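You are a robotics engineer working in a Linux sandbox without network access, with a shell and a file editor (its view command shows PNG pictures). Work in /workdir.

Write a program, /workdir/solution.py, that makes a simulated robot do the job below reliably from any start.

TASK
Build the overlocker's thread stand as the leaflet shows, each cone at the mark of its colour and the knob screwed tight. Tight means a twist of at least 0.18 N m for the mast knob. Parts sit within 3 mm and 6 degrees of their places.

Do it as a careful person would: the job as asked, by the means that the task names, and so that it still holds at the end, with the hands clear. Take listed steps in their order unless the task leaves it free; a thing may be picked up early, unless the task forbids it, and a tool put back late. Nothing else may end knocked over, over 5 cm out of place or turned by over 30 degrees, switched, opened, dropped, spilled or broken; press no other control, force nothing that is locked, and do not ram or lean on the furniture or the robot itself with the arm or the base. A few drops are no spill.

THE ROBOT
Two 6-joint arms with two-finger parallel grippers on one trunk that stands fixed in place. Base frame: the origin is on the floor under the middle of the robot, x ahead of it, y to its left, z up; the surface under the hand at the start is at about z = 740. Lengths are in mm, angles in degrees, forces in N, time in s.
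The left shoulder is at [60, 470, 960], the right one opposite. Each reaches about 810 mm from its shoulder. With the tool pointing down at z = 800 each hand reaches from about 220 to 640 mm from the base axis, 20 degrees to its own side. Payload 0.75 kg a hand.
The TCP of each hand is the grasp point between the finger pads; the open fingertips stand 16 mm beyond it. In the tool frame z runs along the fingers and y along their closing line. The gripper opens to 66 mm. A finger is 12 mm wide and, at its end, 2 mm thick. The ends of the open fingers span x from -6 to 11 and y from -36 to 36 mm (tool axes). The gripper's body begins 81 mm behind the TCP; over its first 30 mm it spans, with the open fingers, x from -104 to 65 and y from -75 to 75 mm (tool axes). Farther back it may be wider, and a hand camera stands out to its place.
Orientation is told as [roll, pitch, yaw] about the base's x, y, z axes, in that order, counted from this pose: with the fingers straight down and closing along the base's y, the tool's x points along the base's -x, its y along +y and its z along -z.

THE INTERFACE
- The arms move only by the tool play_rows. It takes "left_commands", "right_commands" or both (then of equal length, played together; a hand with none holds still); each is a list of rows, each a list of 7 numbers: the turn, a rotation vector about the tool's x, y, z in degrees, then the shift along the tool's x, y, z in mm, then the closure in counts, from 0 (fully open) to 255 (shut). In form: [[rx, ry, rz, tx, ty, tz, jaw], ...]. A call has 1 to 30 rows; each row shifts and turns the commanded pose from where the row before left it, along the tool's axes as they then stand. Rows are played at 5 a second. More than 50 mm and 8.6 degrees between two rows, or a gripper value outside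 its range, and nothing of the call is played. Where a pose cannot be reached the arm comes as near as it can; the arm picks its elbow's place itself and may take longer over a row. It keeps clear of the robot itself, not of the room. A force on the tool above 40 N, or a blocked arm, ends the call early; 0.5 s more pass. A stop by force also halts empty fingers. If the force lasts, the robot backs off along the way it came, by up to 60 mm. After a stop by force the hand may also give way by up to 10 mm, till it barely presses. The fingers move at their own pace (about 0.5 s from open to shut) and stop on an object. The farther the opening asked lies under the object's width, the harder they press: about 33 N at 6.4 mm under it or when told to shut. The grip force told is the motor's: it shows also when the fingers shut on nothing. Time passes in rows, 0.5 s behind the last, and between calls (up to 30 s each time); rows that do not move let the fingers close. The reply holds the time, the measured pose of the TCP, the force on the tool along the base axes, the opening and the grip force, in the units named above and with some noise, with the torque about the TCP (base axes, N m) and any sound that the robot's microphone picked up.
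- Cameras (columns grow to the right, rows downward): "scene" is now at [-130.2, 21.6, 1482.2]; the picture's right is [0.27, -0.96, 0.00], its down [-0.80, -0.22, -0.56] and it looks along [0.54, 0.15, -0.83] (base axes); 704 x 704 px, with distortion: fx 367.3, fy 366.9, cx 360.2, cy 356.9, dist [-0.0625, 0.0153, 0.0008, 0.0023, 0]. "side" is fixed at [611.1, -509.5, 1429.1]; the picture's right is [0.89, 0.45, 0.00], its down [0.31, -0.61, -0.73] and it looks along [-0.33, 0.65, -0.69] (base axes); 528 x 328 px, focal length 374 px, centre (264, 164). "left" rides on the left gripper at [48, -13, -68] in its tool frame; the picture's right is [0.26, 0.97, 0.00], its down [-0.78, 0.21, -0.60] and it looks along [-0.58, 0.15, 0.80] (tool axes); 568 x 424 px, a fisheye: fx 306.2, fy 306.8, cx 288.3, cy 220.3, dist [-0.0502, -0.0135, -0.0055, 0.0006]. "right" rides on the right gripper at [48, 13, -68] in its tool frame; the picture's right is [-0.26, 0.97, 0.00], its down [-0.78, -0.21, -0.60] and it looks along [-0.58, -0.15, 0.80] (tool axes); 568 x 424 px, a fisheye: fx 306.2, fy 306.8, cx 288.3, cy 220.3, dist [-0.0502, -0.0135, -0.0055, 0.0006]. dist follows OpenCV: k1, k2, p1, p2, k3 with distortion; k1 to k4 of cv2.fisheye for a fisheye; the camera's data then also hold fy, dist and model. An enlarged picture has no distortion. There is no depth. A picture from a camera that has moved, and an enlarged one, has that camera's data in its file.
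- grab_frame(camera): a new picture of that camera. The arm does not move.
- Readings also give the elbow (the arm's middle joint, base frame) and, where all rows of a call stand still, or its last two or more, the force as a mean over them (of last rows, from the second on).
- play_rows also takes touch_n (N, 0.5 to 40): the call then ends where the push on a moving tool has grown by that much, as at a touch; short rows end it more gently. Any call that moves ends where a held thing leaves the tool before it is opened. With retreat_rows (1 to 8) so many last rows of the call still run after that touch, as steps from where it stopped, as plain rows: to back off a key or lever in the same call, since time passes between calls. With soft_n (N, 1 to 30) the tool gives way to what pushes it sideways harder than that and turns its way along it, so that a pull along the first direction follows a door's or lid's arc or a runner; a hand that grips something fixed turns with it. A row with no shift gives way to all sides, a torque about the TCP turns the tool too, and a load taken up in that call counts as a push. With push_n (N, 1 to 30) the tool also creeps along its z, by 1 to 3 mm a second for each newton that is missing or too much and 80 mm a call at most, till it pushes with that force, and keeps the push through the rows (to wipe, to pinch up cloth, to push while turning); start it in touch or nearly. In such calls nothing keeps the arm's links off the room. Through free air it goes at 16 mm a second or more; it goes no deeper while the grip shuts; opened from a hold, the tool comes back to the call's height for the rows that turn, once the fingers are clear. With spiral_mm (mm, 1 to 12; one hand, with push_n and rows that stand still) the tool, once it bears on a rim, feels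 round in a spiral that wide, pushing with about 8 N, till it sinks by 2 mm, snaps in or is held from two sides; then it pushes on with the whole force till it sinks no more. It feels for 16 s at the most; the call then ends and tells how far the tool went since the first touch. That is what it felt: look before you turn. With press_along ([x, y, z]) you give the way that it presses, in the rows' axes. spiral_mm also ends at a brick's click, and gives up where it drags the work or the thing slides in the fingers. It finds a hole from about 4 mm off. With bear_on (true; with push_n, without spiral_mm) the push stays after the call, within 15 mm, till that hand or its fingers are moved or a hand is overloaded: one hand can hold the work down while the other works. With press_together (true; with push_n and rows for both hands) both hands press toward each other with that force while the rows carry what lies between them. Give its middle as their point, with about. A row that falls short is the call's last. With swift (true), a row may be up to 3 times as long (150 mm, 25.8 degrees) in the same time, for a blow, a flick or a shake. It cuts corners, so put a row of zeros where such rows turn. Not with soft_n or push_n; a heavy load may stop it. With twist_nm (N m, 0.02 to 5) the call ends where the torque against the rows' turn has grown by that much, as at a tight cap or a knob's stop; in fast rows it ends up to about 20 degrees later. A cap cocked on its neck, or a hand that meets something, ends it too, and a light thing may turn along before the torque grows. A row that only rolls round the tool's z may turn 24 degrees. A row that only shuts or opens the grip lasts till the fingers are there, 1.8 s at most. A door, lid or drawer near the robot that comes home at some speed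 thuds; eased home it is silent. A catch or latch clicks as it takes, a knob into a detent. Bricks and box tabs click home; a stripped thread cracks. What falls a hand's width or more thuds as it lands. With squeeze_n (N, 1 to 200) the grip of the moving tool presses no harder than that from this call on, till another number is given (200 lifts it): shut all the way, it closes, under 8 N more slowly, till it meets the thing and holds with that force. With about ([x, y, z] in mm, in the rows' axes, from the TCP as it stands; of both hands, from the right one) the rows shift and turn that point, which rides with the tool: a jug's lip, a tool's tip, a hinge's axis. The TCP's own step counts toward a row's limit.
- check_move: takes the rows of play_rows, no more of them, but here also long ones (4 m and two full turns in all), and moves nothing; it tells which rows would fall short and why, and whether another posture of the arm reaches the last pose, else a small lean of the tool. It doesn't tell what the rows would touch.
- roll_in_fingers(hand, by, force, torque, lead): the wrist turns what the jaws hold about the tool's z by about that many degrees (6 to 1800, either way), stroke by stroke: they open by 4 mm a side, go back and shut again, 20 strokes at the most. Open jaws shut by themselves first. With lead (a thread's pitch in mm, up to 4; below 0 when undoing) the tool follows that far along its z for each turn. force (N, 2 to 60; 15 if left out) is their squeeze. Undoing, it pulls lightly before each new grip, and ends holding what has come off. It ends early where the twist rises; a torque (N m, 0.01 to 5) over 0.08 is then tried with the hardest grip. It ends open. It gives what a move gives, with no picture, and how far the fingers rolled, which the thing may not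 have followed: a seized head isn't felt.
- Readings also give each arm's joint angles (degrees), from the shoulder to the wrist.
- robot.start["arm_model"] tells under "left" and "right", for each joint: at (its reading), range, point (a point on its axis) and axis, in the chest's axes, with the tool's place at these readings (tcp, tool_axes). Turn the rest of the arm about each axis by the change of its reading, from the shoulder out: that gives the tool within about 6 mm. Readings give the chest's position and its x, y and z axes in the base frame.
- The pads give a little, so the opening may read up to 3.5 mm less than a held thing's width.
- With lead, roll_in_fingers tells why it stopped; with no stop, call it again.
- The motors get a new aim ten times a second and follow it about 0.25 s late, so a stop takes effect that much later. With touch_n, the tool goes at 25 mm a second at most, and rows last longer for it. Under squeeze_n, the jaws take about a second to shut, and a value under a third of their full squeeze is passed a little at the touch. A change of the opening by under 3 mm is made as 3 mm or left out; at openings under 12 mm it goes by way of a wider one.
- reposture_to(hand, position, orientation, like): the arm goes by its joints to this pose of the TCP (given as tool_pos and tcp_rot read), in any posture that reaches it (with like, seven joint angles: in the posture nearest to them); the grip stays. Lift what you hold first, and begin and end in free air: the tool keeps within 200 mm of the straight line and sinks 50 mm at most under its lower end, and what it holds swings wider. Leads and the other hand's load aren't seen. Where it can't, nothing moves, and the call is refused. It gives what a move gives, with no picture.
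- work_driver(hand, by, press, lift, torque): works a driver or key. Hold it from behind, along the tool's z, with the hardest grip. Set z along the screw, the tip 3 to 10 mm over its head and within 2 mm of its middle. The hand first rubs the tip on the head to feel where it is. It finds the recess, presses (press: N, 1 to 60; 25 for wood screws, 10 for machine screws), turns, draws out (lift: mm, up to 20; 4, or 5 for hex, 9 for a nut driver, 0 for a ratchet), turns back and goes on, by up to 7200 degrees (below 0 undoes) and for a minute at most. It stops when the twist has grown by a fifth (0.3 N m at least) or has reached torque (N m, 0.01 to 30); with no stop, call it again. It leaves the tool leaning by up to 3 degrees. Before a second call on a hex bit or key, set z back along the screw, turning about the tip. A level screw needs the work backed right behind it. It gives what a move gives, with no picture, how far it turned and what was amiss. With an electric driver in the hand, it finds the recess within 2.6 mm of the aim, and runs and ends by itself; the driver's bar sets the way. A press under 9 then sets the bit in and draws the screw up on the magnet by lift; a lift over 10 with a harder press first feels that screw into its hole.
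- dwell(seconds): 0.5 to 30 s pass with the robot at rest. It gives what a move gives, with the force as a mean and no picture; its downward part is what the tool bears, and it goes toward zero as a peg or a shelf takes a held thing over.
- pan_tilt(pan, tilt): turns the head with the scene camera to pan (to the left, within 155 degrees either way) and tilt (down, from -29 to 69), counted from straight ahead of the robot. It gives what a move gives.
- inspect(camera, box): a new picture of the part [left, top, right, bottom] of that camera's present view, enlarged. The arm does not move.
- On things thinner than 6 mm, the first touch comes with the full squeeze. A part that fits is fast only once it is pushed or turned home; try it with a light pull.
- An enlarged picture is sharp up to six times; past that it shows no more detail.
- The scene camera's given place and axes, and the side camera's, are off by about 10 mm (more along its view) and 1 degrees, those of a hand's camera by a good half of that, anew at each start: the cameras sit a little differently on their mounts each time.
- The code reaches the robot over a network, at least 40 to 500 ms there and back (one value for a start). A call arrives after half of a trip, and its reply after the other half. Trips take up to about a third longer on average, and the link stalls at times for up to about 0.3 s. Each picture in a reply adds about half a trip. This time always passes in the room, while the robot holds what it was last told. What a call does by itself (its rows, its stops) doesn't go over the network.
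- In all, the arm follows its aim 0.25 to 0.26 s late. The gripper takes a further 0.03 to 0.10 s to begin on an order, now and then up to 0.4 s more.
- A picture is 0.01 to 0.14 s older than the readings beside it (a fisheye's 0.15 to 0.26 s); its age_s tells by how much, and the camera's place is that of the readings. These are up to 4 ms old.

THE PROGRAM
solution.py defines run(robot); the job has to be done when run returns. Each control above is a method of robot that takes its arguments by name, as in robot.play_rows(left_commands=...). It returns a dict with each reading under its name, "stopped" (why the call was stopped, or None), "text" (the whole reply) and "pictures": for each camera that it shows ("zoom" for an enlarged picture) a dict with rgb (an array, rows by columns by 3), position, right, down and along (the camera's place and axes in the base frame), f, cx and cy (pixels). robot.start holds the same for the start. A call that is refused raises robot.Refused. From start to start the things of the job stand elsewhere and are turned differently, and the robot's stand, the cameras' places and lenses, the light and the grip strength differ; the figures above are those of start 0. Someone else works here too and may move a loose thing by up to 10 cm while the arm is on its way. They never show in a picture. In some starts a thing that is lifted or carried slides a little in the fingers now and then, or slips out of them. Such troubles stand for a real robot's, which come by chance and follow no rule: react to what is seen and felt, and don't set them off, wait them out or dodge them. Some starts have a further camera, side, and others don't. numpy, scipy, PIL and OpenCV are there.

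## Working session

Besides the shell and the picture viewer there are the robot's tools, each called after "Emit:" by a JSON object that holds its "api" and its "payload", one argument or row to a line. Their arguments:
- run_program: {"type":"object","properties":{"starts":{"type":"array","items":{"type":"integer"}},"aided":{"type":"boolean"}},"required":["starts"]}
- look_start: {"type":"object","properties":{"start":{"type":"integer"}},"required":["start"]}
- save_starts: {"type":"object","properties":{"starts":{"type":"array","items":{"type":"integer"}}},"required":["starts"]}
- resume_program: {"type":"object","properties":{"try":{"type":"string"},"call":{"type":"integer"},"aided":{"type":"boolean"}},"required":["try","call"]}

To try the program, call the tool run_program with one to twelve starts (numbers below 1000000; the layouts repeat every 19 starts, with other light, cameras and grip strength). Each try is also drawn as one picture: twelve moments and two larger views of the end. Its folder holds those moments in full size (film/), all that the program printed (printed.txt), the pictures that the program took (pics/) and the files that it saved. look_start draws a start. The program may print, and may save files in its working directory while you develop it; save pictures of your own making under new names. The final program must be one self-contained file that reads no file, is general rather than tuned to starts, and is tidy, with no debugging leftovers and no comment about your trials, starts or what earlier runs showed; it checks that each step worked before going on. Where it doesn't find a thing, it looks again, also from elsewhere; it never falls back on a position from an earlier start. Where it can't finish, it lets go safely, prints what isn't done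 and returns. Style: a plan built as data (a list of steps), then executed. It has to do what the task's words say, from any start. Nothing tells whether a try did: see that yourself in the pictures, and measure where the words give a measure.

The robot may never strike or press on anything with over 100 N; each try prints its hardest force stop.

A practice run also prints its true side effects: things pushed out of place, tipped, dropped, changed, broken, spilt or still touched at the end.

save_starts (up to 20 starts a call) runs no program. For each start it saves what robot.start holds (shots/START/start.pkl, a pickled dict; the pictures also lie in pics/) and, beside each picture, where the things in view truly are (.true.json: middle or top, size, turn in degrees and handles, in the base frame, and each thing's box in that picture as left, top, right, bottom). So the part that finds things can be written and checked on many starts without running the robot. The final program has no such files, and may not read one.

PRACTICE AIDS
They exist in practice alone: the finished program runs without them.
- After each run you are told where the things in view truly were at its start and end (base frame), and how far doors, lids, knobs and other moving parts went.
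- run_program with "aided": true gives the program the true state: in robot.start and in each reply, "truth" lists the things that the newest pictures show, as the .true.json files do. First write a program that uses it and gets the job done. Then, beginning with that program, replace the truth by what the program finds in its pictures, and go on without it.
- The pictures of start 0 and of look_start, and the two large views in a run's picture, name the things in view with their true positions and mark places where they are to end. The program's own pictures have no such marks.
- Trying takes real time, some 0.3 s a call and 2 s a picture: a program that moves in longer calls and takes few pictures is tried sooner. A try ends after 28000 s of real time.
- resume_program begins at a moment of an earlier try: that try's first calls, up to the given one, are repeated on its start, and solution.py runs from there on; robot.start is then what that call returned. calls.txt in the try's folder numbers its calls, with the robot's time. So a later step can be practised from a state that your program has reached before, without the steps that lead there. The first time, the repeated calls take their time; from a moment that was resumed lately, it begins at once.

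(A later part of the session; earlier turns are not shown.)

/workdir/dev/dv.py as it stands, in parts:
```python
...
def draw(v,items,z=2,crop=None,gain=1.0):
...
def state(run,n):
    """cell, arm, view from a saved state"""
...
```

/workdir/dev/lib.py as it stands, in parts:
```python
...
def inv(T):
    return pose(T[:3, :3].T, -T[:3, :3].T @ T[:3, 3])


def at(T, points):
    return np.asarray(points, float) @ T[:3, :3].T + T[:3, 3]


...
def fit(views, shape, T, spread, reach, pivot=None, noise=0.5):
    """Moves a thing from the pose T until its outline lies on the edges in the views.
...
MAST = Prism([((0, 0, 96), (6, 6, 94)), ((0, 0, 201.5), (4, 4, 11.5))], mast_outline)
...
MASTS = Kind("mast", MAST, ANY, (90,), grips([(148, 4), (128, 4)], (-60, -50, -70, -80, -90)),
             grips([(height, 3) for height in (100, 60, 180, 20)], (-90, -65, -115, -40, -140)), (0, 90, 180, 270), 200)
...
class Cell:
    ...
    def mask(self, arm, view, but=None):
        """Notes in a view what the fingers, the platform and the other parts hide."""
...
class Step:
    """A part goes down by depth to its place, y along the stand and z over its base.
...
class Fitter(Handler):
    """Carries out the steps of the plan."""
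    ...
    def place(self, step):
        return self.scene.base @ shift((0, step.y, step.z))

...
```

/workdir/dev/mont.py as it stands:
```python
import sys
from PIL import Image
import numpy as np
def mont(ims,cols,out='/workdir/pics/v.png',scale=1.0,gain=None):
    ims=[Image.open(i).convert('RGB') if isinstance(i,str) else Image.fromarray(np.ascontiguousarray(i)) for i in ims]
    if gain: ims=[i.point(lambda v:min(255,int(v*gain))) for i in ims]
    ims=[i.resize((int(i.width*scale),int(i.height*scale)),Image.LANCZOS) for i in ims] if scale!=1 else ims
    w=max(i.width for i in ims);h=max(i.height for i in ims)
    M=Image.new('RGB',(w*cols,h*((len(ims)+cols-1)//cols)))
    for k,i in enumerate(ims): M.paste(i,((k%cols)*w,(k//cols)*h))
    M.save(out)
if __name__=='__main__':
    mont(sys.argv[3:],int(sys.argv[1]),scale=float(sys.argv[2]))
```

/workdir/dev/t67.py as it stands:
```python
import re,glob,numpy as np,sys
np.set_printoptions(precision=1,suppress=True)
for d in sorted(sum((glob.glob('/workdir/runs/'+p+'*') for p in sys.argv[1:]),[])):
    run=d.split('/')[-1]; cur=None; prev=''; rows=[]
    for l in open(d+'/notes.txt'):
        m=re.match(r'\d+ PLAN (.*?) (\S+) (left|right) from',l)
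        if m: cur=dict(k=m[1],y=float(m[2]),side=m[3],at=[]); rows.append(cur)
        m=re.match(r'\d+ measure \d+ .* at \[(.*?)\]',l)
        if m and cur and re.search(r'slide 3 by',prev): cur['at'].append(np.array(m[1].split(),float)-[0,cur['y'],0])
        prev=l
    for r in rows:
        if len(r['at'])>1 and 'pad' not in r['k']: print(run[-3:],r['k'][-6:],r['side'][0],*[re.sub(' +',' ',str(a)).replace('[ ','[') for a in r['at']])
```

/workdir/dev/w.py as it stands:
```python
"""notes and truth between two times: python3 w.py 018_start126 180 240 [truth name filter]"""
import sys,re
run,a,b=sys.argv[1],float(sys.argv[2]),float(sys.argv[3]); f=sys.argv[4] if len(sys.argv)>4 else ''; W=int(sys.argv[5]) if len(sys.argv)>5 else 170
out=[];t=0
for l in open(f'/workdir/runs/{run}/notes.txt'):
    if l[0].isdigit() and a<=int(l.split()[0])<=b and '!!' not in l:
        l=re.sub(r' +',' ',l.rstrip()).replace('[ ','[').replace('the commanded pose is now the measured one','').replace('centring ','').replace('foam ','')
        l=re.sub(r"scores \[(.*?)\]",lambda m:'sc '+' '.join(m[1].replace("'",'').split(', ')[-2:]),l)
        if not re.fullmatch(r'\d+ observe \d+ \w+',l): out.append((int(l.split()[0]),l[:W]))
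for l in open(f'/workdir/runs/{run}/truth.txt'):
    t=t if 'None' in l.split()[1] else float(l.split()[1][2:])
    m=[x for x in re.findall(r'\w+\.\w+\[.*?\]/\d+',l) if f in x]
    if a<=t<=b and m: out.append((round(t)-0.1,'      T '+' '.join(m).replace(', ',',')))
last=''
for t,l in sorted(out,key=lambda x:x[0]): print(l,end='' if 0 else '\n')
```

Emit:
{"api": "run_program", "payload": {
  "starts": [210,211,212,213,214,215,216,217,218,221,228,244],
  "aided": true
}}

```text
start 210: the program ran to its end; ended at 1012 s after 613 calls; force stops 0; side effects: none; picture: runs/031_start210/film.png
truly, at the start (base frame, mm): foam pad middle [512.0, -80.0, 753.0], turned -90.0 degrees; centring insert middle [346.0, -224.0, 769.0], turned 86.0 degrees; yellow overlock cone middle [472.0, 395.0, 801.0], turned 177.0 degrees; foam pad middle [567.0, -160.0, 750.0], turned -37.0 degrees; centring insert middle [326.0, 3.0, 769.0], turned -5.0 degrees; green overlock cone middle [323.0, 471.0, 801.0], turned -77.0 degrees; foam pad middle [432.0, -245.0, 751.0], turned -92.0 degrees; centring insert middle [354.0, -115.0, 769.0], turned 148.0 degrees; red overlock cone middle [526.0, 505.0, 801.0], turned -173.0 degrees; foam pad middle [433.0, -163.0, 753.0], turned -123.0 degrees; centring insert middle [267.0, -145.0, 769.0], turned -90.0 degrees; blue overlock cone middle [397.0, 395.0, 801.0], turned -90.0 degrees; square mast middle [352.0, 154.0, 765.0], turned 178.0 degrees; thread guide bar middle [280.0, 155.0, 765.0], turned -90.0 degrees; mast knob middle [297.0, 375.0, 759.0], turned -90.0 degrees; thread stand board middle [392.0, 155.0, 749.0], turned -90.0 degrees
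truly, at the end (base frame, mm): foam pad middle [457.0, 277.0, 767.0], turned -30.0 degrees; centring insert middle [457.0, 31.0, 792.0], turned -48.0 degrees; yellow overlock cone middle [458.0, 277.0, 824.0], turned 163.0 degrees; foam pad middle [457.0, 32.0, 767.0], turned 54.0 degrees; centring insert middle [458.0, 277.0, 792.0], turned 25.0 degrees; green overlock cone middle [458.0, 204.0, 824.0], turned -137.0 degrees; foam pad middle [457.0, 106.0, 767.0], turned 90.0 degrees; centring insert middle [457.0, 106.0, 792.0], turned 72.0 degrees; red overlock cone middle [458.0, 107.0, 824.0], turned 127.0 degrees; foam pad middle [457.0, 203.0, 767.0], turned 119.0 degrees; centring insert middle [458.0, 203.0, 792.0], turned 59.0 degrees; blue overlock cone middle [457.0, 31.0, 824.0], turned 165.0 degrees; square mast middle [457.0, 155.0, 869.0], turned 3.0 degrees; thread guide bar middle [457.0, 155.0, 959.0], turned -93.0 degrees; mast knob middle [457.0, 155.0, 975.0], turned -111.0 degrees; thread stand board middle [392.0, 155.0, 749.0], turned -90.0 degrees

start 211: the program ran to its end; ended at 978 s after 602 calls; force stops 0; side effects: none; picture: runs/031_start211/film.png
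truly, at the start (base frame, mm): foam pad middle [462.0, -30.0, 753.0], turned -90.0 degrees; centring insert middle [352.0, -198.0, 766.0], turned -39.0 degrees; yellow overlock cone middle [486.0, 490.0, 801.0], turned 179.0 degrees; foam pad middle [422.0, -104.0, 753.0], turned 13.0 degrees; centring insert middle [332.0, -106.0, 769.0], turned 33.0 degrees; green overlock cone middle [276.0, 676.0, 763.0], turned -12.0 degrees; foam pad middle [375.0, -30.0, 753.0], turned -90.0 degrees; centring insert middle [253.0, 1.0, 769.0], turned -64.0 degrees; red overlock cone middle [393.0, 551.0, 801.0], turned 37.0 degrees; foam pad middle [432.0, -199.0, 750.0], turned 14.0 degrees; centring insert middle [217.0, -95.0, 769.0], turned -90.0 degrees; blue overlock cone middle [287.0, 492.0, 801.0], turned 126.0 degrees; square mast middle [302.0, 204.0, 765.0], turned 177.0 degrees; thread guide bar middle [230.0, 205.0, 765.0], turned -90.0 degrees; mast knob middle [247.0, 425.0, 759.0], turned -90.0 degrees; thread stand base middle [407.0, 205.0, 791.0], turned -90.0 degrees
truly, at the end (base frame, mm): foam pad middle [407.0, 252.0, 767.0], turned 43.0 degrees; centring insert middle [407.0, 81.0, 792.0], turned 94.0 degrees; yellow overlock cone middle [408.0, 328.0, 824.0], turned 149.0 degrees; foam pad middle [407.0, 157.0, 767.0], turned -19.0 degrees; centring insert middle [408.0, 156.0, 792.0], turned 2.0 degrees; green overlock cone middle [407.0, 252.0, 824.0], turned -14.0 degrees; foam pad middle [408.0, 328.0, 767.0], turned -90.0 degrees; centring insert middle [407.0, 327.0, 792.0], turned -65.0 degrees; red overlock cone middle [407.0, 157.0, 824.0], turned -24.0 degrees; foam pad middle [407.0, 82.0, 767.0], turned -75.0 degrees; centring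 insert middle [407.0, 252.0, 792.0], turned 164.0 degrees; blue overlock cone middle [408.0, 82.0, 824.0], turned 65.0 degrees; square mast middle [407.0, 205.0, 869.0], turned 2.0 degrees; thread guide bar middle [407.0, 205.0, 959.0], turned -94.0 degrees; mast knob middle [407.0, 205.0, 975.0], turned -113.0 degrees; thread stand base middle [407.0, 205.0, 791.0], turned -90.0 degrees

start 212: the program ran to its end; ended at 921 s after 566 calls; force stops 0; side effects: none; picture: runs/031_start212/film.png
truly, at the start (base frame, mm): foam pad middle [462.0, 70.0, 753.0], turned -90.0 degrees; centring insert middle [324.0, 161.0, 769.0], turned 88.0 degrees; yellow overlock cone middle [428.0, 552.0, 801.0], turned -157.0 degrees; foam pad middle [455.0, -65.0, 753.0], turned 82.0 degrees; centring insert middle [286.0, -36.0, 769.0], turned 91.0 degrees; green overlock cone middle [347.0, 640.0, 801.0], turned -90.0 degrees; foam pad middle [375.0, 70.0, 753.0], turned -90.0 degrees; centring insert middle [217.0, 90.0, 769.0], turned -90.0 degrees; red overlock cone middle [554.0, 764.0, 763.0], turned -33.0 degrees; foam pad middle [363.0, -59.0, 753.0], turned -134.0 degrees; centring insert middle [217.0, 5.0, 769.0], turned -90.0 degrees; blue overlock cone middle [347.0, 545.0, 801.0], turned -90.0 degrees; square mast middle [302.0, 304.0, 765.0], turned 176.0 degrees; thread guide bar middle [230.0, 305.0, 765.0], turned -90.0 degrees; mast knob middle [319.0, 452.0, 759.0], turned -42.0 degrees; thread stand base middle [407.0, 305.0, 791.0], turned -90.0 degrees
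truly, at the end (base frame, mm): foam pad middle [408.0, 353.0, 767.0], turned 135.0 degrees; centring insert middle [408.0, 428.0, 792.0], turned 118.0 degrees; yellow overlock cone middle [408.0, 427.0, 824.0], turned 173.0 degrees; foam pad middle [408.0, 182.0, 767.0], turned -82.0 degrees; centring insert middle [407.0, 182.0, 792.0], turned 106.0 degrees; green overlock cone middle [407.0, 354.0, 824.0], turned 150.0 degrees; foam pad middle [407.0, 427.0, 767.0], turned 74.0 degrees; centring insert middle [407.0, 353.0, 792.0], turned -150.0 degrees; red overlock cone middle [407.0, 257.0, 824.0], turned -29.0 degrees; foam pad middle [407.0, 257.0, 767.0], turned -14.0 degrees; centring insert middle [407.0, 258.0, 792.0], turned -135.0 degrees; blue overlock cone middle [407.0, 183.0, 824.0], turned -166.0 degrees; square mast middle [407.0, 305.0, 869.0], turned 4.0 degrees; thread guide bar middle [407.0, 305.0, 959.0], turned -92.0 degrees; mast knob middle [407.0, 305.0, 975.0], turned -177.0 degrees; thread stand base middle [407.0, 305.0, 791.0], turned -90.0 degrees
truly, parts that move: white sample box lid flap turns from 90 (shut) to 0 (open) degrees: 0 at the start, 0 to 0 on the way, 0 at the end; white sample box left lid wing turns from 90 (shut) to 0 (open) degrees: 0 at the start, 0 to 0 on the way, 0 at the end

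start 213: the program ran to its end; ended at 1036 s after 590 calls; force stops 0; side effects: none; picture: runs/031_start213/film.png
truly, at the start (base frame, mm): foam pad middle [509.0, -72.0, 753.0], turned -146.0 degrees; centring insert middle [410.0, -86.0, 769.0], turned -97.0 degrees; yellow overlock cone middle [492.0, 395.0, 801.0], turned -90.0 degrees; foam pad middle [561.0, -193.0, 751.0], turned -5.0 degrees; centring insert middle [334.0, -192.0, 769.0], turned -153.0 degrees; green overlock cone middle [356.0, 482.0, 801.0], turned -175.0 degrees; foam pad middle [454.0, -244.0, 751.0], turned -75.0 degrees; centring insert middle [267.0, -60.0, 769.0], turned -90.0 degrees; red overlock cone middle [506.0, 508.0, 801.0], turned -163.0 degrees; foam pad middle [425.0, -170.0, 753.0], turned -90.0 degrees; centring insert middle [330.0, -82.0, 769.0], turned -162.0 degrees; blue overlock cone middle [417.0, 405.0, 801.0], turned 82.0 degrees; square mast middle [352.0, 154.0, 765.0], turned 178.0 degrees; thread guide bar middle [280.0, 155.0, 765.0], turned -90.0 degrees; mast knob middle [333.0, 302.0, 759.0], turned -72.0 degrees; thread stand board middle [392.0, 155.0, 749.0], turned -90.0 degrees
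truly, at the end (base frame, mm): foam pad middle [457.0, 278.0, 767.0], turned -60.0 degrees; centring insert middle [458.0, 107.0, 792.0], turned -171.0 degrees; yellow overlock cone middle [458.0, 278.0, 824.0], turned -135.0 degrees; foam pad middle [457.0, 32.0, 767.0], turned 100.0 degrees; centring insert middle [457.0, 31.0, 792.0], turned -3.0 degrees; green overlock cone middle [457.0, 203.0, 824.0], turned 140.0 degrees; foam pad middle [457.0, 107.0, 767.0], turned -59.0 degrees; centring insert middle [457.0, 278.0, 792.0], turned -75.0 degrees; red overlock cone middle [457.0, 107.0, 824.0], turned 137.0 degrees; foam pad middle [458.0, 203.0, 767.0], turned -10.0 degrees; centring insert middle [457.0, 202.0, 792.0], turned 169.0 degrees; blue overlock cone middle [458.0, 31.0, 824.0], turned 82.0 degrees; square mast middle [457.0, 155.0, 869.0], turned 3.0 degrees; thread guide bar middle [457.0, 155.0, 959.0], turned -93.0 degrees; mast knob middle [457.0, 155.0, 975.0], turned -124.0 degrees; thread stand board middle [392.0, 155.0, 749.0], turned -90.0 degrees

start 214: the program ran to its end; ended at 953 s after 524 calls; force stops 0; side effects: none; picture: runs/031_start214/film.png
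truly, at the start (base frame, mm): foam pad middle [462.0, -30.0, 753.0], turned -90.0 degrees; centring insert middle [287.0, -200.0, 765.0], turned -38.0 degrees; yellow overlock cone middle [457.0, 416.0, 801.0], turned 76.0 degrees; foam pad middle [463.0, -180.0, 753.0], turned -15.0 degrees; centring insert middle [283.0, -31.0, 769.0], turned 104.0 degrees; green overlock cone middle [361.0, 563.0, 801.0], turned 163.0 degrees; foam pad middle [367.0, -48.0, 753.0], turned 54.0 degrees; centring insert middle [217.0, -10.0, 769.0], turned -90.0 degrees; red overlock cone middle [473.0, 545.0, 801.0], turned -15.0 degrees; foam pad middle [368.0, -180.0, 753.0], turned 76.0 degrees; centring insert middle [250.0, -97.0, 769.0], turned -168.0 degrees; blue overlock cone middle [347.0, 445.0, 801.0], turned -90.0 degrees; square mast middle [302.0, 204.0, 765.0], turned 178.0 degrees; thread guide bar middle [230.0, 205.0, 765.0], turned -90.0 degrees; mast knob middle [285.0, 470.0, 759.0], turned -12.0 degrees; thread stand base middle [407.0, 205.0, 791.0], turned -90.0 degrees
truly, at the end (base frame, mm): foam pad middle [407.0, 253.0, 767.0], turned 46.0 degrees; centring insert middle [407.0, 81.0, 792.0], turned 112.0 degrees; yellow overlock cone middle [407.0, 328.0, 824.0], turned 16.0 degrees; foam pad middle [407.0, 81.0, 767.0], turned -74.0 degrees; centring insert middle [406.0, 253.0, 792.0], turned 150.0 degrees; green overlock cone middle [406.0, 252.0, 824.0], turned 104.0 degrees; foam pad middle [407.0, 328.0, 767.0], turned 158.0 degrees; centring insert middle [407.0, 327.0, 792.0], turned -105.0 degrees; red overlock cone middle [407.0, 157.0, 824.0], turned -74.0 degrees; foam pad middle [407.0, 156.0, 767.0], turned 134.0 degrees;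 centring insert middle [407.0, 157.0, 792.0], turned -124.0 degrees; blue overlock cone middle [406.0, 81.0, 824.0], turned -150.0 degrees; square mast middle [407.0, 205.0, 869.0], turned 3.0 degrees; thread guide bar middle [407.0, 205.0, 959.0], turned -93.0 degrees; mast knob middle [407.0, 205.0, 975.0], turned 130.0 degrees; thread stand base middle [407.0, 205.0, 791.0], turned -90.0 degrees

start 215: the program ran to its end; ended at 959 s after 556 calls; force stops 0; side effects: none; picture: runs/031_start215/film.png
truly, at the start (base frame, mm): foam pad middle [462.0, 70.0, 753.0], turned -90.0 degrees; centring insert middle [304.0, 141.0, 769.0], turned 14.0 degrees; yellow overlock cone middle [442.0, 545.0, 801.0], turned -90.0 degrees; foam pad middle [510.0, -22.0, 751.0], turned -136.0 degrees; centring insert middle [306.0, 40.0, 769.0], turned 177.0 degrees; green overlock cone middle [400.0, 684.0, 801.0], turned 148.0 degrees; foam pad middle [375.0, 70.0, 753.0], turned -90.0 degrees; centring insert middle [303.0, -64.0, 769.0], turned 56.0 degrees; red overlock cone middle [593.0, 655.0, 764.0], turned 108.0 degrees; foam pad middle [409.0, -28.0, 753.0], turned -157.0 degrees; centring insert middle [217.0, 5.0, 769.0], turned -90.0 degrees; blue overlock cone middle [367.0, 591.0, 801.0], turned 79.0 degrees; square mast middle [302.0, 304.0, 765.0], turned 177.0 degrees; thread guide bar middle [230.0, 305.0, 765.0], turned -90.0 degrees; mast knob middle [279.0, 476.0, 759.0], turned 51.0 degrees; thread stand base middle [407.0, 305.0, 791.0], turned -90.0 degrees
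truly, at the end (base frame, mm): foam pad middle [407.0, 353.0, 767.0], turned 135.0 degrees; centring insert middle [407.0, 428.0, 792.0], turned 75.0 degrees; yellow overlock cone middle [407.0, 427.0, 824.0], turned -105.0 degrees; foam pad middle [407.0, 182.0, 767.0], turned -14.0 degrees; centring insert middle [408.0, 257.0, 792.0], turned 176.0 degrees; green overlock cone middle [407.0, 352.0, 824.0], turned 72.0 degrees; foam pad middle [407.0, 428.0, 767.0], turned -29.0 degrees; centring insert middle [407.0, 182.0, 792.0], turned 69.0 degrees; red overlock cone middle [407.0, 258.0, 824.0], turned 173.0 degrees; foam pad middle [407.0, 256.0, 767.0], turned -36.0 degrees; centring insert middle [408.0, 353.0, 792.0], turned -151.0 degrees; blue overlock cone middle [408.0, 181.0, 824.0], turned 4.0 degrees; square mast middle [407.0, 305.0, 869.0], turned 3.0 degrees; thread guide bar middle [407.0, 305.0, 959.0], turned -93.0 degrees; mast knob middle [407.0, 305.0, 975.0], turned -75.0 degrees; thread stand base middle [407.0, 305.0, 791.0], turned -90.0 degrees
truly, parts that move: white sample box left lid wing turns from 90 (shut) to 0 (open) degrees: 0 at the start, 0 to 0 on the way, 0 at the end

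start 216: the program ran to its end; ended at 953 s after 589 calls; force stops 0; side effects: none; picture: runs/031_start216/film.png
truly, at the start (base frame, mm): foam pad middle [458.0, -65.0, 753.0], turned 19.0 degrees; centring insert middle [305.0, -128.0, 769.0], turned 119.0 degrees; yellow overlock cone middle [384.0, 390.0, 801.0], turned 115.0 degrees; foam pad middle [508.0, -193.0, 752.0], turned 40.0 degrees; centring insert middle [294.0, -234.0, 769.0], turned 124.0 degrees; green overlock cone middle [291.0, 529.0, 801.0], turned 91.0 degrees; foam pad middle [375.0, -80.0, 753.0], turned -90.0 degrees; centring insert middle [278.0, -25.0, 769.0], turned 170.0 degrees; red overlock cone middle [465.0, 527.0, 801.0], turned 170.0 degrees; foam pad middle [375.0, -170.0, 753.0], turned -90.0 degrees; centring insert middle [374.0, -252.0, 765.0], turned -36.0 degrees; blue overlock cone middle [283.0, 361.0, 801.0], turned -151.0 degrees; square mast middle [302.0, 154.0, 765.0], turned 178.0 degrees; thread guide bar middle [230.0, 155.0, 765.0], turned -90.0 degrees; mast knob middle [258.0, 458.0, 759.0], turned 30.0 degrees; thread stand board middle [342.0, 155.0, 749.0], turned -90.0 degrees
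truly, at the end (base frame, mm): foam pad middle [407.0, 202.0, 767.0], turned 174.0 degrees; centring insert middle [407.0, 202.0, 792.0], turned 103.0 degrees; yellow overlock cone middle [407.0, 278.0, 824.0], turned 99.0 degrees; foam pad middle [407.0, 31.0, 767.0], turned 149.0 degrees; centring insert middle [407.0, 107.0, 792.0], turned -71.0 degrees; green overlock cone middle [408.0, 202.0, 824.0], turned 46.0 degrees; foam pad middle [407.0, 278.0, 767.0], turned -107.0 degrees; centring insert middle [407.0, 278.0, 792.0], turned -175.0 degrees; red overlock cone middle [406.0, 107.0, 824.0], turned 115.0 degrees; foam pad middle [407.0, 107.0, 767.0], turned 165.0 degrees; centring insert middle [407.0, 31.0, 792.0], turned 107.0 degrees; blue overlock cone middle [406.0, 31.0, 824.0], turned -106.0 degrees; square mast middle [407.0, 155.0, 869.0], turned 3.0 degrees; thread guide bar middle [407.0, 155.0, 959.0], turned -94.0 degrees; mast knob middle [407.0, 155.0, 975.0], turned -114.0 degrees; ribbon reel middle [567.0, -560.0, 749.0], turned -75.0 degrees

start 217: the program ran to its end; ended at 1028 s after 642 calls; force stops 1, the hardest at 40 N; side effects: none; picture: runs/031_start217/film.png
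truly, at the start (base frame, mm): foam pad middle [307.0, -148.0, 751.0], turned -81.0 degrees; centring insert middle [308.0, 24.0, 769.0], turned -46.0 degrees; yellow overlock cone middle [476.0, 466.0, 801.0], turned 75.0 degrees; foam pad middle [509.0, -137.0, 753.0], turned 138.0 degrees; centring insert middle [318.0, -70.0, 769.0], turned 119.0 degrees; green overlock cone middle [337.0, 638.0, 801.0], turned 168.0 degrees; foam pad middle [425.0, -39.0, 753.0], turned 180.0 degrees; centring insert middle [358.0, 105.0, 769.0], turned 119.0 degrees; red overlock cone middle [573.0, 732.0, 763.0], turned -15.0 degrees; foam pad middle [406.0, -114.0, 753.0], turned 171.0 degrees; centring insert middle [492.0, 28.0, 769.0], turned -105.0 degrees; blue overlock cone middle [390.0, 548.0, 801.0], turned 67.0 degrees; square mast middle [352.0, 254.0, 765.0], turned 176.0 degrees; thread guide bar middle [280.0, 255.0, 765.0], turned -90.0 degrees; mast knob middle [310.0, 503.0, 759.0], turned -57.0 degrees; thread stand board middle [392.0, 255.0, 749.0], turned -90.0 degrees
truly, at the end (base frame, mm): foam pad middle [457.0, 303.0, 767.0], turned 120.0 degrees; centring insert middle [457.0, 304.0, 792.0], turned -46.0 degrees; yellow overlock cone middle [457.0, 378.0, 824.0], turned 45.0 degrees; foam pad middle [457.0, 133.0, 767.0], turned 164.0 degrees; centring insert middle [457.0, 208.0, 792.0], turned 115.0 degrees; green overlock cone middle [458.0, 303.0, 824.0], turned 91.0 degrees; foam pad middle [458.0, 378.0, 767.0], turned 15.0 degrees; centring insert middle [457.0, 378.0, 792.0], turned 179.0 degrees; red overlock cone middle [458.0, 208.0, 824.0], turned -60.0 degrees; foam pad middle [458.0, 207.0, 767.0], turned 114.0 degrees;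 centring insert middle [457.0, 132.0, 792.0], turned -90.0 degrees; blue overlock cone middle [458.0, 132.0, 824.0], turned -9.0 degrees; square mast middle [457.0, 255.0, 869.0], turned 3.0 degrees; thread guide bar middle [457.0, 255.0, 959.0], turned -92.0 degrees; mast knob middle [457.0, 255.0, 975.0], turned 89.0 degrees; thread stand board middle [392.0, 255.0, 749.0], turned -90.0 degrees
truly, parts that move: white sample box left lid wing turns from 90 (shut) to 0 (open) degrees: 0 at the start, 0 to 0 on the way, 0 at the end

start 218: the program ran to its end; ended at 1017 s after 634 calls; force stops 0; side effects: none; picture: runs/031_start218/film.png
truly, at the start (base frame, mm): foam pad middle [392.0, -13.0, 753.0], turned -67.0 degrees; centring insert middle [386.0, -223.0, 769.0], turned -84.0 degrees; yellow overlock cone middle [542.0, 395.0, 801.0], turned -90.0 degrees; foam pad middle [507.0, -155.0, 753.0], turned 100.0 degrees; centring insert middle [492.0, -254.0, 765.0], turned 104.0 degrees; green overlock cone middle [510.0, 637.0, 763.0], turned -8.0 degrees; foam pad middle [475.0, -80.0, 753.0], turned -90.0 degrees; centring insert middle [317.0, -60.0, 769.0], turned -90.0 degrees; red overlock cone middle [591.0, 498.0, 801.0], turned 19.0 degrees; foam pad middle [580.0, -249.0, 750.0], turned -12.0 degrees; centring insert middle [376.0, -154.0, 769.0], turned -170.0 degrees; blue overlock cone middle [443.0, 462.0, 801.0], turned 104.0 degrees; square mast middle [402.0, 154.0, 765.0], turned 177.0 degrees; thread guide bar middle [330.0, 155.0, 765.0], turned -90.0 degrees; mast knob middle [395.0, 332.0, 759.0], turned 139.0 degrees; thread stand board middle [442.0, 155.0, 749.0], turned -90.0 degrees
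truly, at the end (base frame, mm): foam pad middle [508.0, 278.0, 767.0], turned -55.0 degrees; centring insert middle [507.0, 107.0, 792.0], turned 19.0 degrees; yellow overlock cone middle [507.0, 278.0, 824.0], turned -150.0 degrees; foam pad middle [507.0, 107.0, 767.0], turned 148.0 degrees; centring insert middle [507.0, 31.0, 792.0], turned -120.0 degrees; green overlock cone middle [507.0, 201.0, 824.0], turned -43.0 degrees; foam pad middle [507.0, 202.0, 767.0], turned 30.0 degrees; centring insert middle [507.0, 277.0, 792.0], turned -60.0 degrees; red overlock cone middle [506.0, 107.0, 824.0], turned -27.0 degrees; foam pad middle [508.0, 32.0, 767.0], turned -56.0 degrees; centring insert middle [507.0, 202.0, 792.0], turned -21.0 degrees; blue overlock cone middle [506.0, 32.0, 824.0], turned -150.0 degrees; square mast middle [507.0, 155.0, 869.0], turned 2.0 degrees; thread guide bar middle [507.0, 155.0, 959.0], turned 87.0 degrees; mast knob middle [507.0, 155.0, 975.0], turned 12.0 degrees; thread stand board middle [442.0, 155.0, 749.0], turned -90.0 degrees

start 221: the program ran to its end; ended at 1038 s after 704 calls; force stops 0; side effects: none; picture: runs/031_start221/film.png
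truly, at the start (base frame, mm): foam pad middle [494.0, -59.0, 753.0], turned -75.0 degrees; centring insert middle [295.0, -87.0, 769.0], turned 148.0 degrees; yellow overlock cone middle [496.0, 509.0, 801.0], turned 75.0 degrees; foam pad middle [514.0, -151.0, 751.0], turned -179.0 degrees; centring insert middle [292.0, -172.0, 769.0], turned 165.0 degrees; green overlock cone middle [325.0, 677.0, 763.0], turned 30.0 degrees; foam pad middle [375.0, -30.0, 753.0], turned -90.0 degrees; centring insert middle [275.0, 12.0, 769.0], turned -11.0 degrees; red overlock cone middle [468.0, 686.0, 763.0], turned -170.0 degrees; foam pad middle [375.0, -120.0, 753.0], turned -90.0 degrees; centring insert middle [374.0, -202.0, 765.0], turned 98.0 degrees; blue overlock cone middle [307.0, 456.0, 801.0], turned -92.0 degrees; square mast middle [302.0, 204.0, 765.0], turned 175.0 degrees; thread guide bar middle [230.0, 205.0, 765.0], turned -90.0 degrees; mast knob middle [241.0, 450.0, 759.0], turned 96.0 degrees; thread stand base middle [407.0, 205.0, 791.0], turned -90.0 degrees
truly, at the end (base frame, mm): foam pad middle [407.0, 157.0, 767.0], turned -150.0 degrees; centring insert middle [407.0, 253.0, 792.0], turned 133.0 degrees; yellow overlock cone middle [407.0, 328.0, 824.0], turned 60.0 degrees; foam pad middle [407.0, 81.0, 767.0], turned -93.0 degrees; centring insert middle [407.0, 157.0, 792.0], turned 120.0 degrees; green overlock cone middle [407.0, 253.0, 824.0], turned -43.0 degrees; foam pad middle [408.0, 328.0, 767.0], turned 136.0 degrees; centring insert middle [407.0, 328.0, 792.0], turned 20.0 degrees; red overlock cone middle [407.0, 156.0, 824.0], turned 135.0 degrees; foam pad middle [407.0, 252.0, 767.0], turned 46.0 degrees;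 centring insert middle [407.0, 82.0, 792.0], turned -132.0 degrees; blue overlock cone middle [407.0, 83.0, 824.0], turned -136.0 degrees; square mast middle [407.0, 205.0, 869.0], turned 2.0 degrees; thread guide bar middle [407.0, 205.0, 959.0], turned -94.0 degrees; mast knob middle [407.0, 205.0, 975.0], turned -36.0 degrees; ribbon reel middle [567.0, -510.0, 749.0], turned -75.0 degrees

start 228: the program ran to its end; ended at 954 s after 547 calls; force stops 0; side effects: none; picture: runs/031_start228/film.png
truly, at the start (base frame, mm): foam pad middle [462.0, -30.0, 753.0], turned -90.0 degrees; centring insert middle [292.0, -10.0, 769.0], turned -90.0 degrees; yellow overlock cone middle [442.0, 445.0, 801.0], turned -90.0 degrees; foam pad middle [483.0, -140.0, 753.0], turned 6.0 degrees; centring insert middle [414.0, -202.0, 765.0], turned -104.0 degrees; green overlock cone middle [355.0, 675.0, 764.0], turned 173.0 degrees; foam pad middle [375.0, -30.0, 753.0], turned -90.0 degrees; centring insert middle [217.0, -10.0, 769.0], turned -90.0 degrees; red overlock cone middle [446.0, 583.0, 801.0], turned 79.0 degrees; foam pad middle [375.0, -120.0, 753.0], turned -90.0 degrees; centring insert middle [280.0, -139.0, 769.0], turned -130.0 degrees; blue overlock cone middle [347.0, 445.0, 801.0], turned -90.0 degrees; square mast middle [302.0, 204.0, 765.0], turned 177.0 degrees; thread guide bar middle [230.0, 205.0, 765.0], turned -90.0 degrees; mast knob middle [309.0, 374.0, 759.0], turned 54.0 degrees; thread stand base middle [407.0, 205.0, 791.0], turned -90.0 degrees
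truly, at the end (base frame, mm): foam pad middle [407.0, 253.0, 767.0], turned 45.0 degrees; centring insert middle [406.0, 252.0, 792.0], turned -89.0 degrees; yellow overlock cone middle [407.0, 327.0, 824.0], turned -135.0 degrees; foam pad middle [407.0, 81.0, 767.0], turned 119.0 degrees; centring insert middle [406.0, 81.0, 792.0], turned 32.0 degrees; green overlock cone middle [407.0, 252.0, 824.0], turned 106.0 degrees; foam pad middle [407.0, 327.0, 767.0], turned 30.0 degrees; centring insert middle [408.0, 327.0, 792.0], turned -120.0 degrees; red overlock cone middle [407.0, 155.0, 824.0], turned 4.0 degrees; foam pad middle [407.0, 156.0, 767.0], turned -104.0 degrees; centring insert middle [407.0, 156.0, 792.0], turned -143.0 degrees; blue overlock cone middle [406.0, 80.0, 824.0], turned -150.0 degrees; square mast middle [407.0, 204.0, 869.0], turned 3.0 degrees; thread guide bar middle [407.0, 204.0, 959.0], turned -93.0 degrees; mast knob middle [407.0, 204.0, 975.0], turned -73.0 degrees; thread stand base middle [407.0, 204.0, 791.0], turned -90.0 degrees

start 244: the program ran to its end; ended at 918 s after 578 calls; force stops 0; side effects: none; picture: runs/031_start244/film.png
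truly, at the start (base frame, mm): foam pad middle [293.0, 11.0, 753.0], turned -125.0 degrees; centring insert middle [298.0, -159.0, 769.0], turned 40.0 degrees; yellow overlock cone middle [464.0, 415.0, 801.0], turned -13.0 degrees; foam pad middle [506.0, -108.0, 752.0], turned 18.0 degrees; centring insert middle [395.0, -201.0, 765.0], turned -164.0 degrees; green overlock cone middle [266.0, 494.0, 801.0], turned -174.0 degrees; foam pad middle [353.0, -71.0, 753.0], turned -173.0 degrees; centring insert middle [217.0, -10.0, 769.0], turned -90.0 degrees; red overlock cone middle [379.0, 548.0, 801.0], turned -16.0 degrees; foam pad middle [450.0, -27.0, 753.0], turned 89.0 degrees; centring insert middle [217.0, -95.0, 769.0], turned -90.0 degrees; blue overlock cone middle [347.0, 445.0, 801.0], turned -90.0 degrees; square mast middle [302.0, 204.0, 765.0], turned 177.0 degrees; thread guide bar middle [230.0, 205.0, 765.0], turned -90.0 degrees; mast knob middle [247.0, 425.0, 759.0], turned -90.0 degrees; thread stand base middle [407.0, 205.0, 791.0], turned -90.0 degrees
truly, at the end (base frame, mm): foam pad middle [407.0, 327.0, 767.0], turned -167.0 degrees; centring insert middle [408.0, 157.0, 792.0], turned -5.0 degrees; yellow overlock cone middle [408.0, 328.0, 824.0], turned -72.0 degrees; foam pad middle [407.0, 82.0, 767.0], turned 105.0 degrees; centring insert middle [407.0, 82.0, 792.0], turned -30.0 degrees; green overlock cone middle [408.0, 252.0, 824.0], turned 172.0 degrees; foam pad middle [406.0, 252.0, 767.0], turned -30.0 degrees; centring insert middle [408.0, 327.0, 792.0], turned -120.0 degrees; red overlock cone middle [407.0, 157.0, 824.0], turned -90.0 degrees; foam pad middle [407.0, 156.0, 767.0], turned 177.0 degrees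; centring insert middle [407.0, 252.0, 792.0], turned 165.0 degrees; blue overlock cone middle [407.0, 81.0, 824.0], turned -134.0 degrees; square mast middle [407.0, 205.0, 869.0], turned 2.0 degrees; thread guide bar middle [407.0, 205.0, 959.0], turned -93.0 degrees; mast knob middle [407.0, 205.0, 975.0], turned 169.0 degrees; thread stand base middle [407.0, 205.0, 791.0], turned -90.0 degrees
```

```bash
cd /workdir/dev; python3 rep.py 031 | cut -c1-420; python3 t47.py 031 | head -2; python3 t67.py 031 | cut -c1-170; grep -c "guide bar:found" ../runs/031*/notes.txt | cut -d: -f2 | tr '\n' ' '
```

```text
== 031_start210 117 80 88 53 42 38 37 57 35 35 48 51 46 36 187 ['1012 cpu 63.15']
   s11 t693 picked False blue cone | s14 t825 picked False knob
== 031_start211 169 40 41 38 43 42 33 41 36 78 41 36 55 34 182 ['978 cpu 68.20']
   s0 t158 foam pad: the foam pad does not show in the hand | s0 t180 confirm False foam pad | s14 t795 picked False knob
== 031_start212 133 47 42 44 34 35 33 32 34 35 73 38 49 41 189 ['921 cpu 83.39']
   s8 t462 picked False yellow cone | s11 t605 picked False blue cone | s14 t734 picked False knob | s14 t894 STOP the held thing left the tool
== 031_start213 150 118 76 52 42 36 38 47 40 39 40 36 52 34 162 ['1036 cpu 66.26']
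   s1 t271 foam pad: the fingers did not get to the foam pad | s1 t283 picked False foam pad | s14 t1006 STOP the held thing left the tool
== 031_start214 116 47 77 46 50 40 37 43 43 38 38 37 50 35 181 ['953 cpu 59.98']
   s14 t776 picked False knob
== 031_start215 105 48 47 43 39 38 34 34 33 38 148 41 47 31 159 ['958 cpu 70.88']
   s10 t589 red cone: the red cone does not show in the hand | s14 t800 picked False knob
== 031_start216 126 54 61 56 43 34 46 64 36 35 41 39 47 38 157 ['953 cpu 64.10']
   s0 t148 picked False foam pad | s10 t631 picked False red cone
== 031_start217 136 75 57 76 36 35 35 34 35 33 88 79 45 31 163 ['1028 cpu 72.11']
   s1 t221 foam pad: the foam pad sits badly in the hand | s1 t232 STOP the force on the tool passed | s10 t625 picked False red cone | s11 t726 STOP the held thing left the tool | s14 t869 picked False knob
== 031_start218 118 41 81 43 41 40 85 51 35 81 44 39 47 42 164 ['1017 cpu 71.38']
   s6 t453 SLID [ 0.   0.   0.5 -3.6  1.2  0. ] | s9 t602 picked False green cone | s10 t683 picked False red cone
== 031_start221 103 47 44 45 37 44 31 50 34 67 72 32 50 144 174 ['1038 cpu 78.02']
   s14 t867 picked False knob | s14 t878 knob: the fingers missed the knob
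== 031_start228 108 44 52 61 46 40 36 42 38 80 40 37 51 45 160 ['954 cpu 66.14']
   s9 t542 picked False green cone
== 031_start244 105 40 71 58 41 38 36 51 36 36 34 36 46 33 189 ['918 cpu 63.94']
   s2 t225 foam pad: the fingers missed the foam pad | s3 t310 SLID [ 0.   0.   0.2 -3.7 -3.2  0. ] | s4 t361 SLID [ 0.   0.   0.1  0.2 -0.4  0. ] | s14 t729 picked False knob | s14 t890 STOP the held thing left the tool
side left n 38 first-try 0.29 mean tries 1.8 failed 0 z of success 59.0
side right n 10 first-try 0.1 mean tries 2.3 failed 0 z of success 57.6
210 insert r [0.6 0.2 68.1] [0.6 0. 67.9] [0.6 -0.4 63.9]
210 d cone l [1.7 -0.9 65.5] [0.2 0.6 61.9]
211 mast l [1.6 -2.9 29.5] [0.4 -0.3 22.8]
212 de bar l [3.4 0.6 200.8] [-0.5 1.3 196.1]
212 knob l [3.2 -0.1 213.3] [-0.9 0.8 208.3]
213 knob l [1.5 -0.9 213.5] [0.4 -0. 208.7]
216 insert r [1.2 1.3 69. ] [0.2 0.2 65.4] [0.3 -0.1 65.7] [0.8 0. 59.1]
218 insert r [-6.5 3.4 69.8] [-3.7 1.1 67.9] [-3.3 1.3 65.4] [-3.4 0.7 68.4] [-3.2 1. 62.5]
218 insert r [-2.7 1.3 65.1] [-2.7 2. 64. ]
221 insert l [-0.2 0.4 64.4] [0.1 -0.7 63.2]
221 insert r [-0.2 -0.2 66.4] [0.2 0.4 63.4]
221 mast l [1.8 -3.1 30.1] [-1.2 1.5 22.8]
221 de bar l [2.2 -3. 200.5] [-0.3 -0.7 201.3] [0.9 -1. 199.4] [1.9 0.2 199.9] [0.8 -1.7 211.9] [1.1 0.2 212.1] [1.3 -2.1 212.1] [-1.2 0.4 212. ] [1.9 -1.1 212.1] [0. 1.9
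228 de bar l [1.6 -1.5 199.8] [-0.5 0.7 197.3]
244 insert r [1.5 1.2 69.7] [0.1 -0.6 63.3]
1 1 1 1 1 1 1 1 1 1 1 1 
```

```bash
cd /workdir/dev; python3 w.py 031_start221 715 865 bar | grep -v "slide 6\|slide 30\|slide 8" | awk '/^ +T /{t=$2; next} {print substr($0,1,150), t}' | grep -v "slide 3" | sed 's/guide bar w [0-9.]* moved//; s/stand [0-9.]*\/[0-9]* \[[^]]*\]//' | head -40; python3 w.py 031_start217 205 240 pad | cut -c1-170
```

```text
720 observe 90 left target [0.2 0.6 -0. -0.9 1. 0. ] 
723 slide 20 by 58 err [-2.1 1. -1.6] q [2 3 0 1 3 6] F [1 -2 6] 
725 slide 5 by 10 err [-1.3 1.1 -0.7] q [1 2 -1 1 6 -4] F [-2 4 6] 
728 picked True guide bar w 19.30 grip 33.10 gui.bar[229,204,765]/0
730 slide 12 by 35 err [0.2 -0.1 0.4] q [-1 -1 0 2 0 -4] F [-1 0 -10] gui.bar[229,204,801]/0
734 measure 91  [-0.1 -0.3 0.3 -0.8 -0.3 -0.1] sc 1.00/92 0.83/60  at [2.4 -2.9 228.6] gui.bar[409,202,997]/0
741 measure 92  [-0. -0. -0. -0. -0. 0.] sc 1.00/92 0.84/67  at [2.2 -3. 200.5] gui.bar[408,202,970]/1
744 measure 93  [-0. -0. -0. -0. -0. 0.] sc 0.99/92 0.82/61  at [1.5 -5. 224.5] gui.bar[407,200,993]/1
752 measure 94  [-0. 0. -0. 0. 0. 0.] sc 1.00/92 0.79/67  at [-0.3 -0.7 201.3] gui.bar[406,204,970]/0
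754 measure 95  [-0. -0. -0. -0. 0. -0.1] sc 0.99/92 0.87/69  at [0.7 0. 226.8] gui.bar[407,204,996]/0
760 measure 96  [-0. 0. -0. -0. 0. -0.2] sc 1.00/92 0.85/67  at [0.9 -1. 199.4] gui.bar[407,204,970]/1
763 measure 97  [-0. -0. -0. 0. 0. 0.] sc 1.00/92 0.84/64  at [1.3 -1.4 224. ] gui.bar[407,203,993]/0
768 measure 98  [-0. -0. -0. -0. -0. 0.] sc 1.00/92 0.83/64  at [1.9 0.2 199.9] gui.bar[408,205,970]/0
771 measure 99  [-0. -0. -0. -0. 0. 0.] sc 0.99/92 0.84/62  at [2.6 -0.8 226.9] gui.bar[409,204,996]/0
778 measure 100  [-0. -0. -0. -0. -0. -0.] sc 1.00/93 0.87/63  at [0.8 -1.7 211.9] gui.bar[407,203,981]/2
781 measure 101  [-0. 0.1 -0. 0. -0. -0.1] sc 0.99/92 0.85/66  at [3. -2.2 224.3] gui.bar[409,202,993]/3
785 measure 102  [-0. -0.1 -0. -0. -0.1 0. ] sc 0.99/92 0.85/65  at [1.1 0.2 212.1] gui.bar[407,205,981]/2
788 measure 103  [-0. 0.1 -0. 0. -0. -0.1] sc 1.00/92 0.80/60  at [-0.4 -1.6 224.1] gui.bar[406,203,993]/2
792 measure 104  [-0. -0. -0. -0. 0. 0.] sc 0.99/92 0.84/63  at [1.3 -2.1 212.1] gui.bar[403,205,986]/0
794 measure 105  [-0. 0. 0. 0. 0. -0.] sc 1.00/88 0.84/63  at [3.8 -2.7 226.3] gui.bar[410,202,995]/3
799 measure 106  [-0. -0. -0. 0. 0. -0.1] sc 1.00/88 0.85/62  at [-1.2 0.4 212. ] gui.bar[405,206,981]/2
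801 measure 107  [-0. 0. -0. 0. 0. -0.1] sc 1.00/88 0.84/61  at [-1.2 -0.7 225.2] gui.bar[405,205,994]/2
806 measure 108  [-0. -0. -0. -0. -0. 0.] sc 1.00/93 0.82/62  at [1.9 -1.1 212.1] gui.bar[408,204,981]/2
808 measure 109  [-0. 0. -0. 0. -0. 0.] sc 1.00/93 0.81/64  at [0.2 1.4 217.4] gui.bar[407,207,986]/2
815 measure 110  [-0. 0. -0. -0. 0. -0.] sc 1.00/92 0.79/72  at [0. 1.9 200.4] gui.bar[406,207,970]/0
817 measure 111  [-0. -0. 0. -0. 0. 0.] sc 1.00/88 0.89/66  at [-0.7 1.2 226.1] gui.bar[405,206,995]/0
823 measure 112  [-0. -0. -0. -0. -0. -0.] sc 1.00/93 0.86/63  at [1.8 1. 212.2] gui.bar[408,206,981]/2
825 measure 113  [-0. 0. -0. -0. -0. -0.] sc 1.00/88 0.82/66  at [1.8 -1.1 223.3] gui.bar[408,204,992]/3
830 measure 114  [-0. -0.1 -0. -0. 0. 0. ] sc 0.98/92 0.85/60  at [-1.1 0.1 212.2] gui.bar[405,205,981]/2
833 measure 115  [-0. -0. -0. -0. 0. 0.] sc 1.00/88 0.84/62  at [-1. 0.1 219.6] gui.bar[405,205,988]/2
837 measure 116  [-0. 0. -0. -0. 0. -0.] sc 0.99/92 0.81/59  at [-0.3 -3.5 212.3] gui.bar[406,202,981]/2
839 measure 117  [-0. 0. -0. 0. -0. -0.] sc 0.99/92 0.81/59  at [-1.6 -8.1 229.7] gui.bar[405,197,999]/2
845 measure 118  [-0. -0. -0. -0. 0. 0.] sc 1.00/89 0.82/61  at [1.4 -3.2 212.4] gui.bar[407,202,981]/2
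847 measure 119  [-0. 0. 0. 0. 0. 0.] sc 1.00/93 0.87/63  at [0.6 -2.3 222.4] gui.bar[407,203,991]/2
852 measure 120  [-0. 0. -0. 0. 0. -0.1] sc 1.00/93 0.90/77  at [1.5 -0.9 196.8] gui.bar[406,206,965]/0
854 slide 4 by 8 err [0.3 0.5 1.9] q [-1 -2 -1 1 1 -1] F [5 -2 11] gui.bar[405,207,959]/1
858 sight 121 guide bar 1.00/111 [-0.4 0.3 0.1 2.6 -1.5 1.1] gui.bar[407,205,959]/0
858 confirm True guide bar gui.bar[407,205,959]/0
858 STEP 14 call 601 gui.bar[407,205,959]/0
858 PLAN knob 0 left from [-167. 251. -3.] tilt 30 [6. -6. 20.] 47 [0. -0. 1. -165. 290. -13.5] gui.bar[407,205,959]/0
210 observe 32 left target [-0.9 -0.4 0. 2. 0.5 -1.4]
213 slide 20 by 58 err [0. 3.7 -1.1] q [-1 -6 14 1 -6 0] F [-10 22 4]
214 slide 30 by 6 err [0.2 -0.1 -1. ] q [0 1 1 -1 -3 4] F [-11 24 3]
216 slide 5 by 9 err [0.6 -1.6 0.2] q [1 5 -11 -4 5 3] F [-11 26 5]
217 slide 30 by 2 err [0.4 -2.3 2.3] q [0 5 -15 -1 10 1] F [6 -13 -5]
218 slide 30 by 3 err [-0.2 0.2 -3. ] q [0 3 -1 2 -1 -4] F [12 -29 -9]
      T foa.pad[308,-148,751]/14
220 picked True pad w 46.50 grip 6.90
      T foa.pad[307,-147,786]/14
221 slide 12 by 35 err [-0.4 0.9 -0.2] q [0 -2 4 1 -1 3] F [1 -4 -6]
221 PRINT pad: the pad sits badly in the hand
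      T foa.pad[308,-148,787]/14
      T foa.pad[309,-149,822]/14
224 slide 12 by 35 err [1.5 -1.3 0.7] q [0 5 -11 -3 5 2] F [0 -2 -8]
      T foa.pad[309,-150,787]/14
      T foa.pad[309,-152,792]/14
      T foa.pad[309,-153,793]/13
226 measure 33 pad w 42.80 moved [-0.2 0.1 0.2 -0.7 0.1 -0.5] sc 0.85/55 0.00/0 stand 0.00/0 [0. 0. 0.] at [-147.8 -407. 24.8]
      T foa.pad[308,-150,760]/14
228 slide 12 by 35 err [0.5 -0.9 0.8] q [0 3 -8 -1 5 1] F [2 -7 4]
      T foa.pad[308,-149,750]/14
230 slide 4 by 10 err [0.3 -0.1 1.2] q [0 -1 0 -1 0 2] F [4 -7 5]
      T foa.pad[308,-149,750]/13
      T foa.pad[457,378,767]/0
232 STOP left stopped in row 3 (left hand): the force on the tool passed its limit at 40 N (the readings are from after the stop); 
232 slide 8 by 20 err [0.4 -7.3 -9.3] q [3 24 -28 -2 -3 2] F [-10 22 5]
235 PLAN pad 48.00 left from [-150. -402. -15.] tilt 40 [0. 11. 15.] 66 None
238 observe 34 left target [0.2 -0.1 0. 1.7 -1.3 2. ]
```

```bash
cd /workdir/dev; grep -B3 -A3 SLID ../runs/031_start218/notes.txt ../runs/031_start244/notes.txt -h | grep -v "  slide" | sed 's/  */ /g' | cut -c1-190; grep -c SLID ../runs/0{27,28,29,30}*/notes.txt | grep -v ":0"
```

```text
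453 PRINT SLID [ 0. 0. 0.5 -3.6 1.2 0. ]
453 measure 58 centring insert w 40.20 moved [-0. -0.3 0.1 -0.1 0.1 0.1] scores ['0.95/41', '0.98/41', '0.63/82'] stand 0.75/76 [-0.1 0. -0.1] at [ 0.5 -47.2 70.1]
456 measure 59 centring insert w 40.20 moved [ 0. 0.4 -0.1 0.1 -0. -0.1] scores ['0.90/41', '0.88/41', '0.71/49'] stand 0.89/37 [ 0.1 0.2 -0. ] at [ 0.9 -48.5 80.4]
--
297 picked True foam pad w 45.40 grip 7.90
310 PRINT SLID [ 0. 0. 0.2 -3.7 -3.2 0. ]
310 measure 42 foam pad w 41.80 moved [-0.1 -0. -0. 1.6 -0.1 0.5] scores ['0.76/55', '0.76/55', '0.51/76'] stand 0.90/89 [-0.1 0.2 -2.8] at [ -0.1 -121.8 90.2]
--
355 picked True centring insert w 40.70 grip 21.10
361 PRINT SLID [ 0. 0. 0.1 0.2 -0.4 0. ]
361 measure 49 centring insert w 40.70 moved [ 0.6 -0.2 0.1 -0.3 0.4 -0.2] scores ['0.68/71', '0.65/68', '0.62/69'] stand 0.93/84 [-0. -0. 0.] at [-13.9 125.5 85.6]
../runs/027_start175/notes.txt:1
```

```bash
cd /workdir/dev; cat > t68.py <<'E'
from dv import *
import re
run='031_start221'; ims=[]
for n in range(91,121):
    c,a,v=state(run,n); F=Fitter(c); mast=[p for p in c.scene.parts if p.kind is MASTS][0]
    T=F.place(Step(MASTS,0,0,30))
    c.mask(a,v,mast)
    s=fit([v],MAST.outline,T,(1.5,1.5,3,0.3,0.3,0.3),10,noise=0.7)
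    top=at(inv(T),at(s.T,205*Z))
    print(n,round(s.score,2),s.count,top[:2],end=' | ')
    if n in (91,100,101,119): ims.append(draw(v,[(MAST.outline,s.T)],1))
Image.fromarray(np.vstack([np.hstack(ims[:2]),np.hstack(ims[2:])])).save('/workdir/pics/v.png')
E
python3 t68.py;  python3 w.py 031_start221 700 865 mast | grep "^ *T" | awk '{printf "%s ", $2}'
```

```text
91 0.0 0 [ 0. -0.] | 92 0.0 0 [ 0. -0.] | 93 0.0 0 [0. 0.] | 94 0.0 0 [ 0. -0.] | 95 0.0 0 [ 0. -0.] | 96 0.0 0 [ 0. -0.] | 97 0.0 0 [ 0. -0.] | 98 0.0 0 [ 0. -0.] | 99 0.0 0 [ 0. -0.] | 100 0.0 0 [ 0. -0.] | 101 0.67 12 [2.24 0.41] | 102 0.0 0 [ 0. -0.] | 103 0.0 0 [ 0. -0.] | 104 0.0 0 [0. 0.] | 105 0.44 9 [1.55 0.25] | 106 0.0 0 [0. 0.] | 107 0.0 0 [ 0. -0.] | 108 0.0 0 [ 0. -0.] | 109 0.0 0 [ 0. -0.] | 110 0.0 0 [ 0. -0.] | 111 0.0 0 [ 0. -0.] | 112 0.0 0 [ 0. -0.] | 113 0.0 0 [ 0. -0.] | 114 0.0 0 [ 0. -0.] | 115 0.0 0 [ 0. -0.] | 116 0.0 0 [ 0. -0.] | 117 0.0 0 [ 0. -0.] | 118 0.0 0 [ 0. -0.] | 119 0.0 0 [ 0. -0.] | 120 0.0 0 [0. 0.] | squ.mast[408,201,899]/0 squ.mast[408,202,909]/0 squ.mast[408,203,908]/0 squ.mast[405,204,905]/0 squ.mast[404,205,902]/0 squ.mast[406,206,892]/1 squ.mast[406,204,878]/0 squ.mast[407,204,869]/1 squ.mast[407,205,869]/0 squ.mast[408,204,869]/1 squ.mast[407,204,869]/0 squ.mast[409,203,869]/1 squ.mast[409,204,869]/1 squ.mast[409,203,869]/2 squ.mast[406,206,869]/1 
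```

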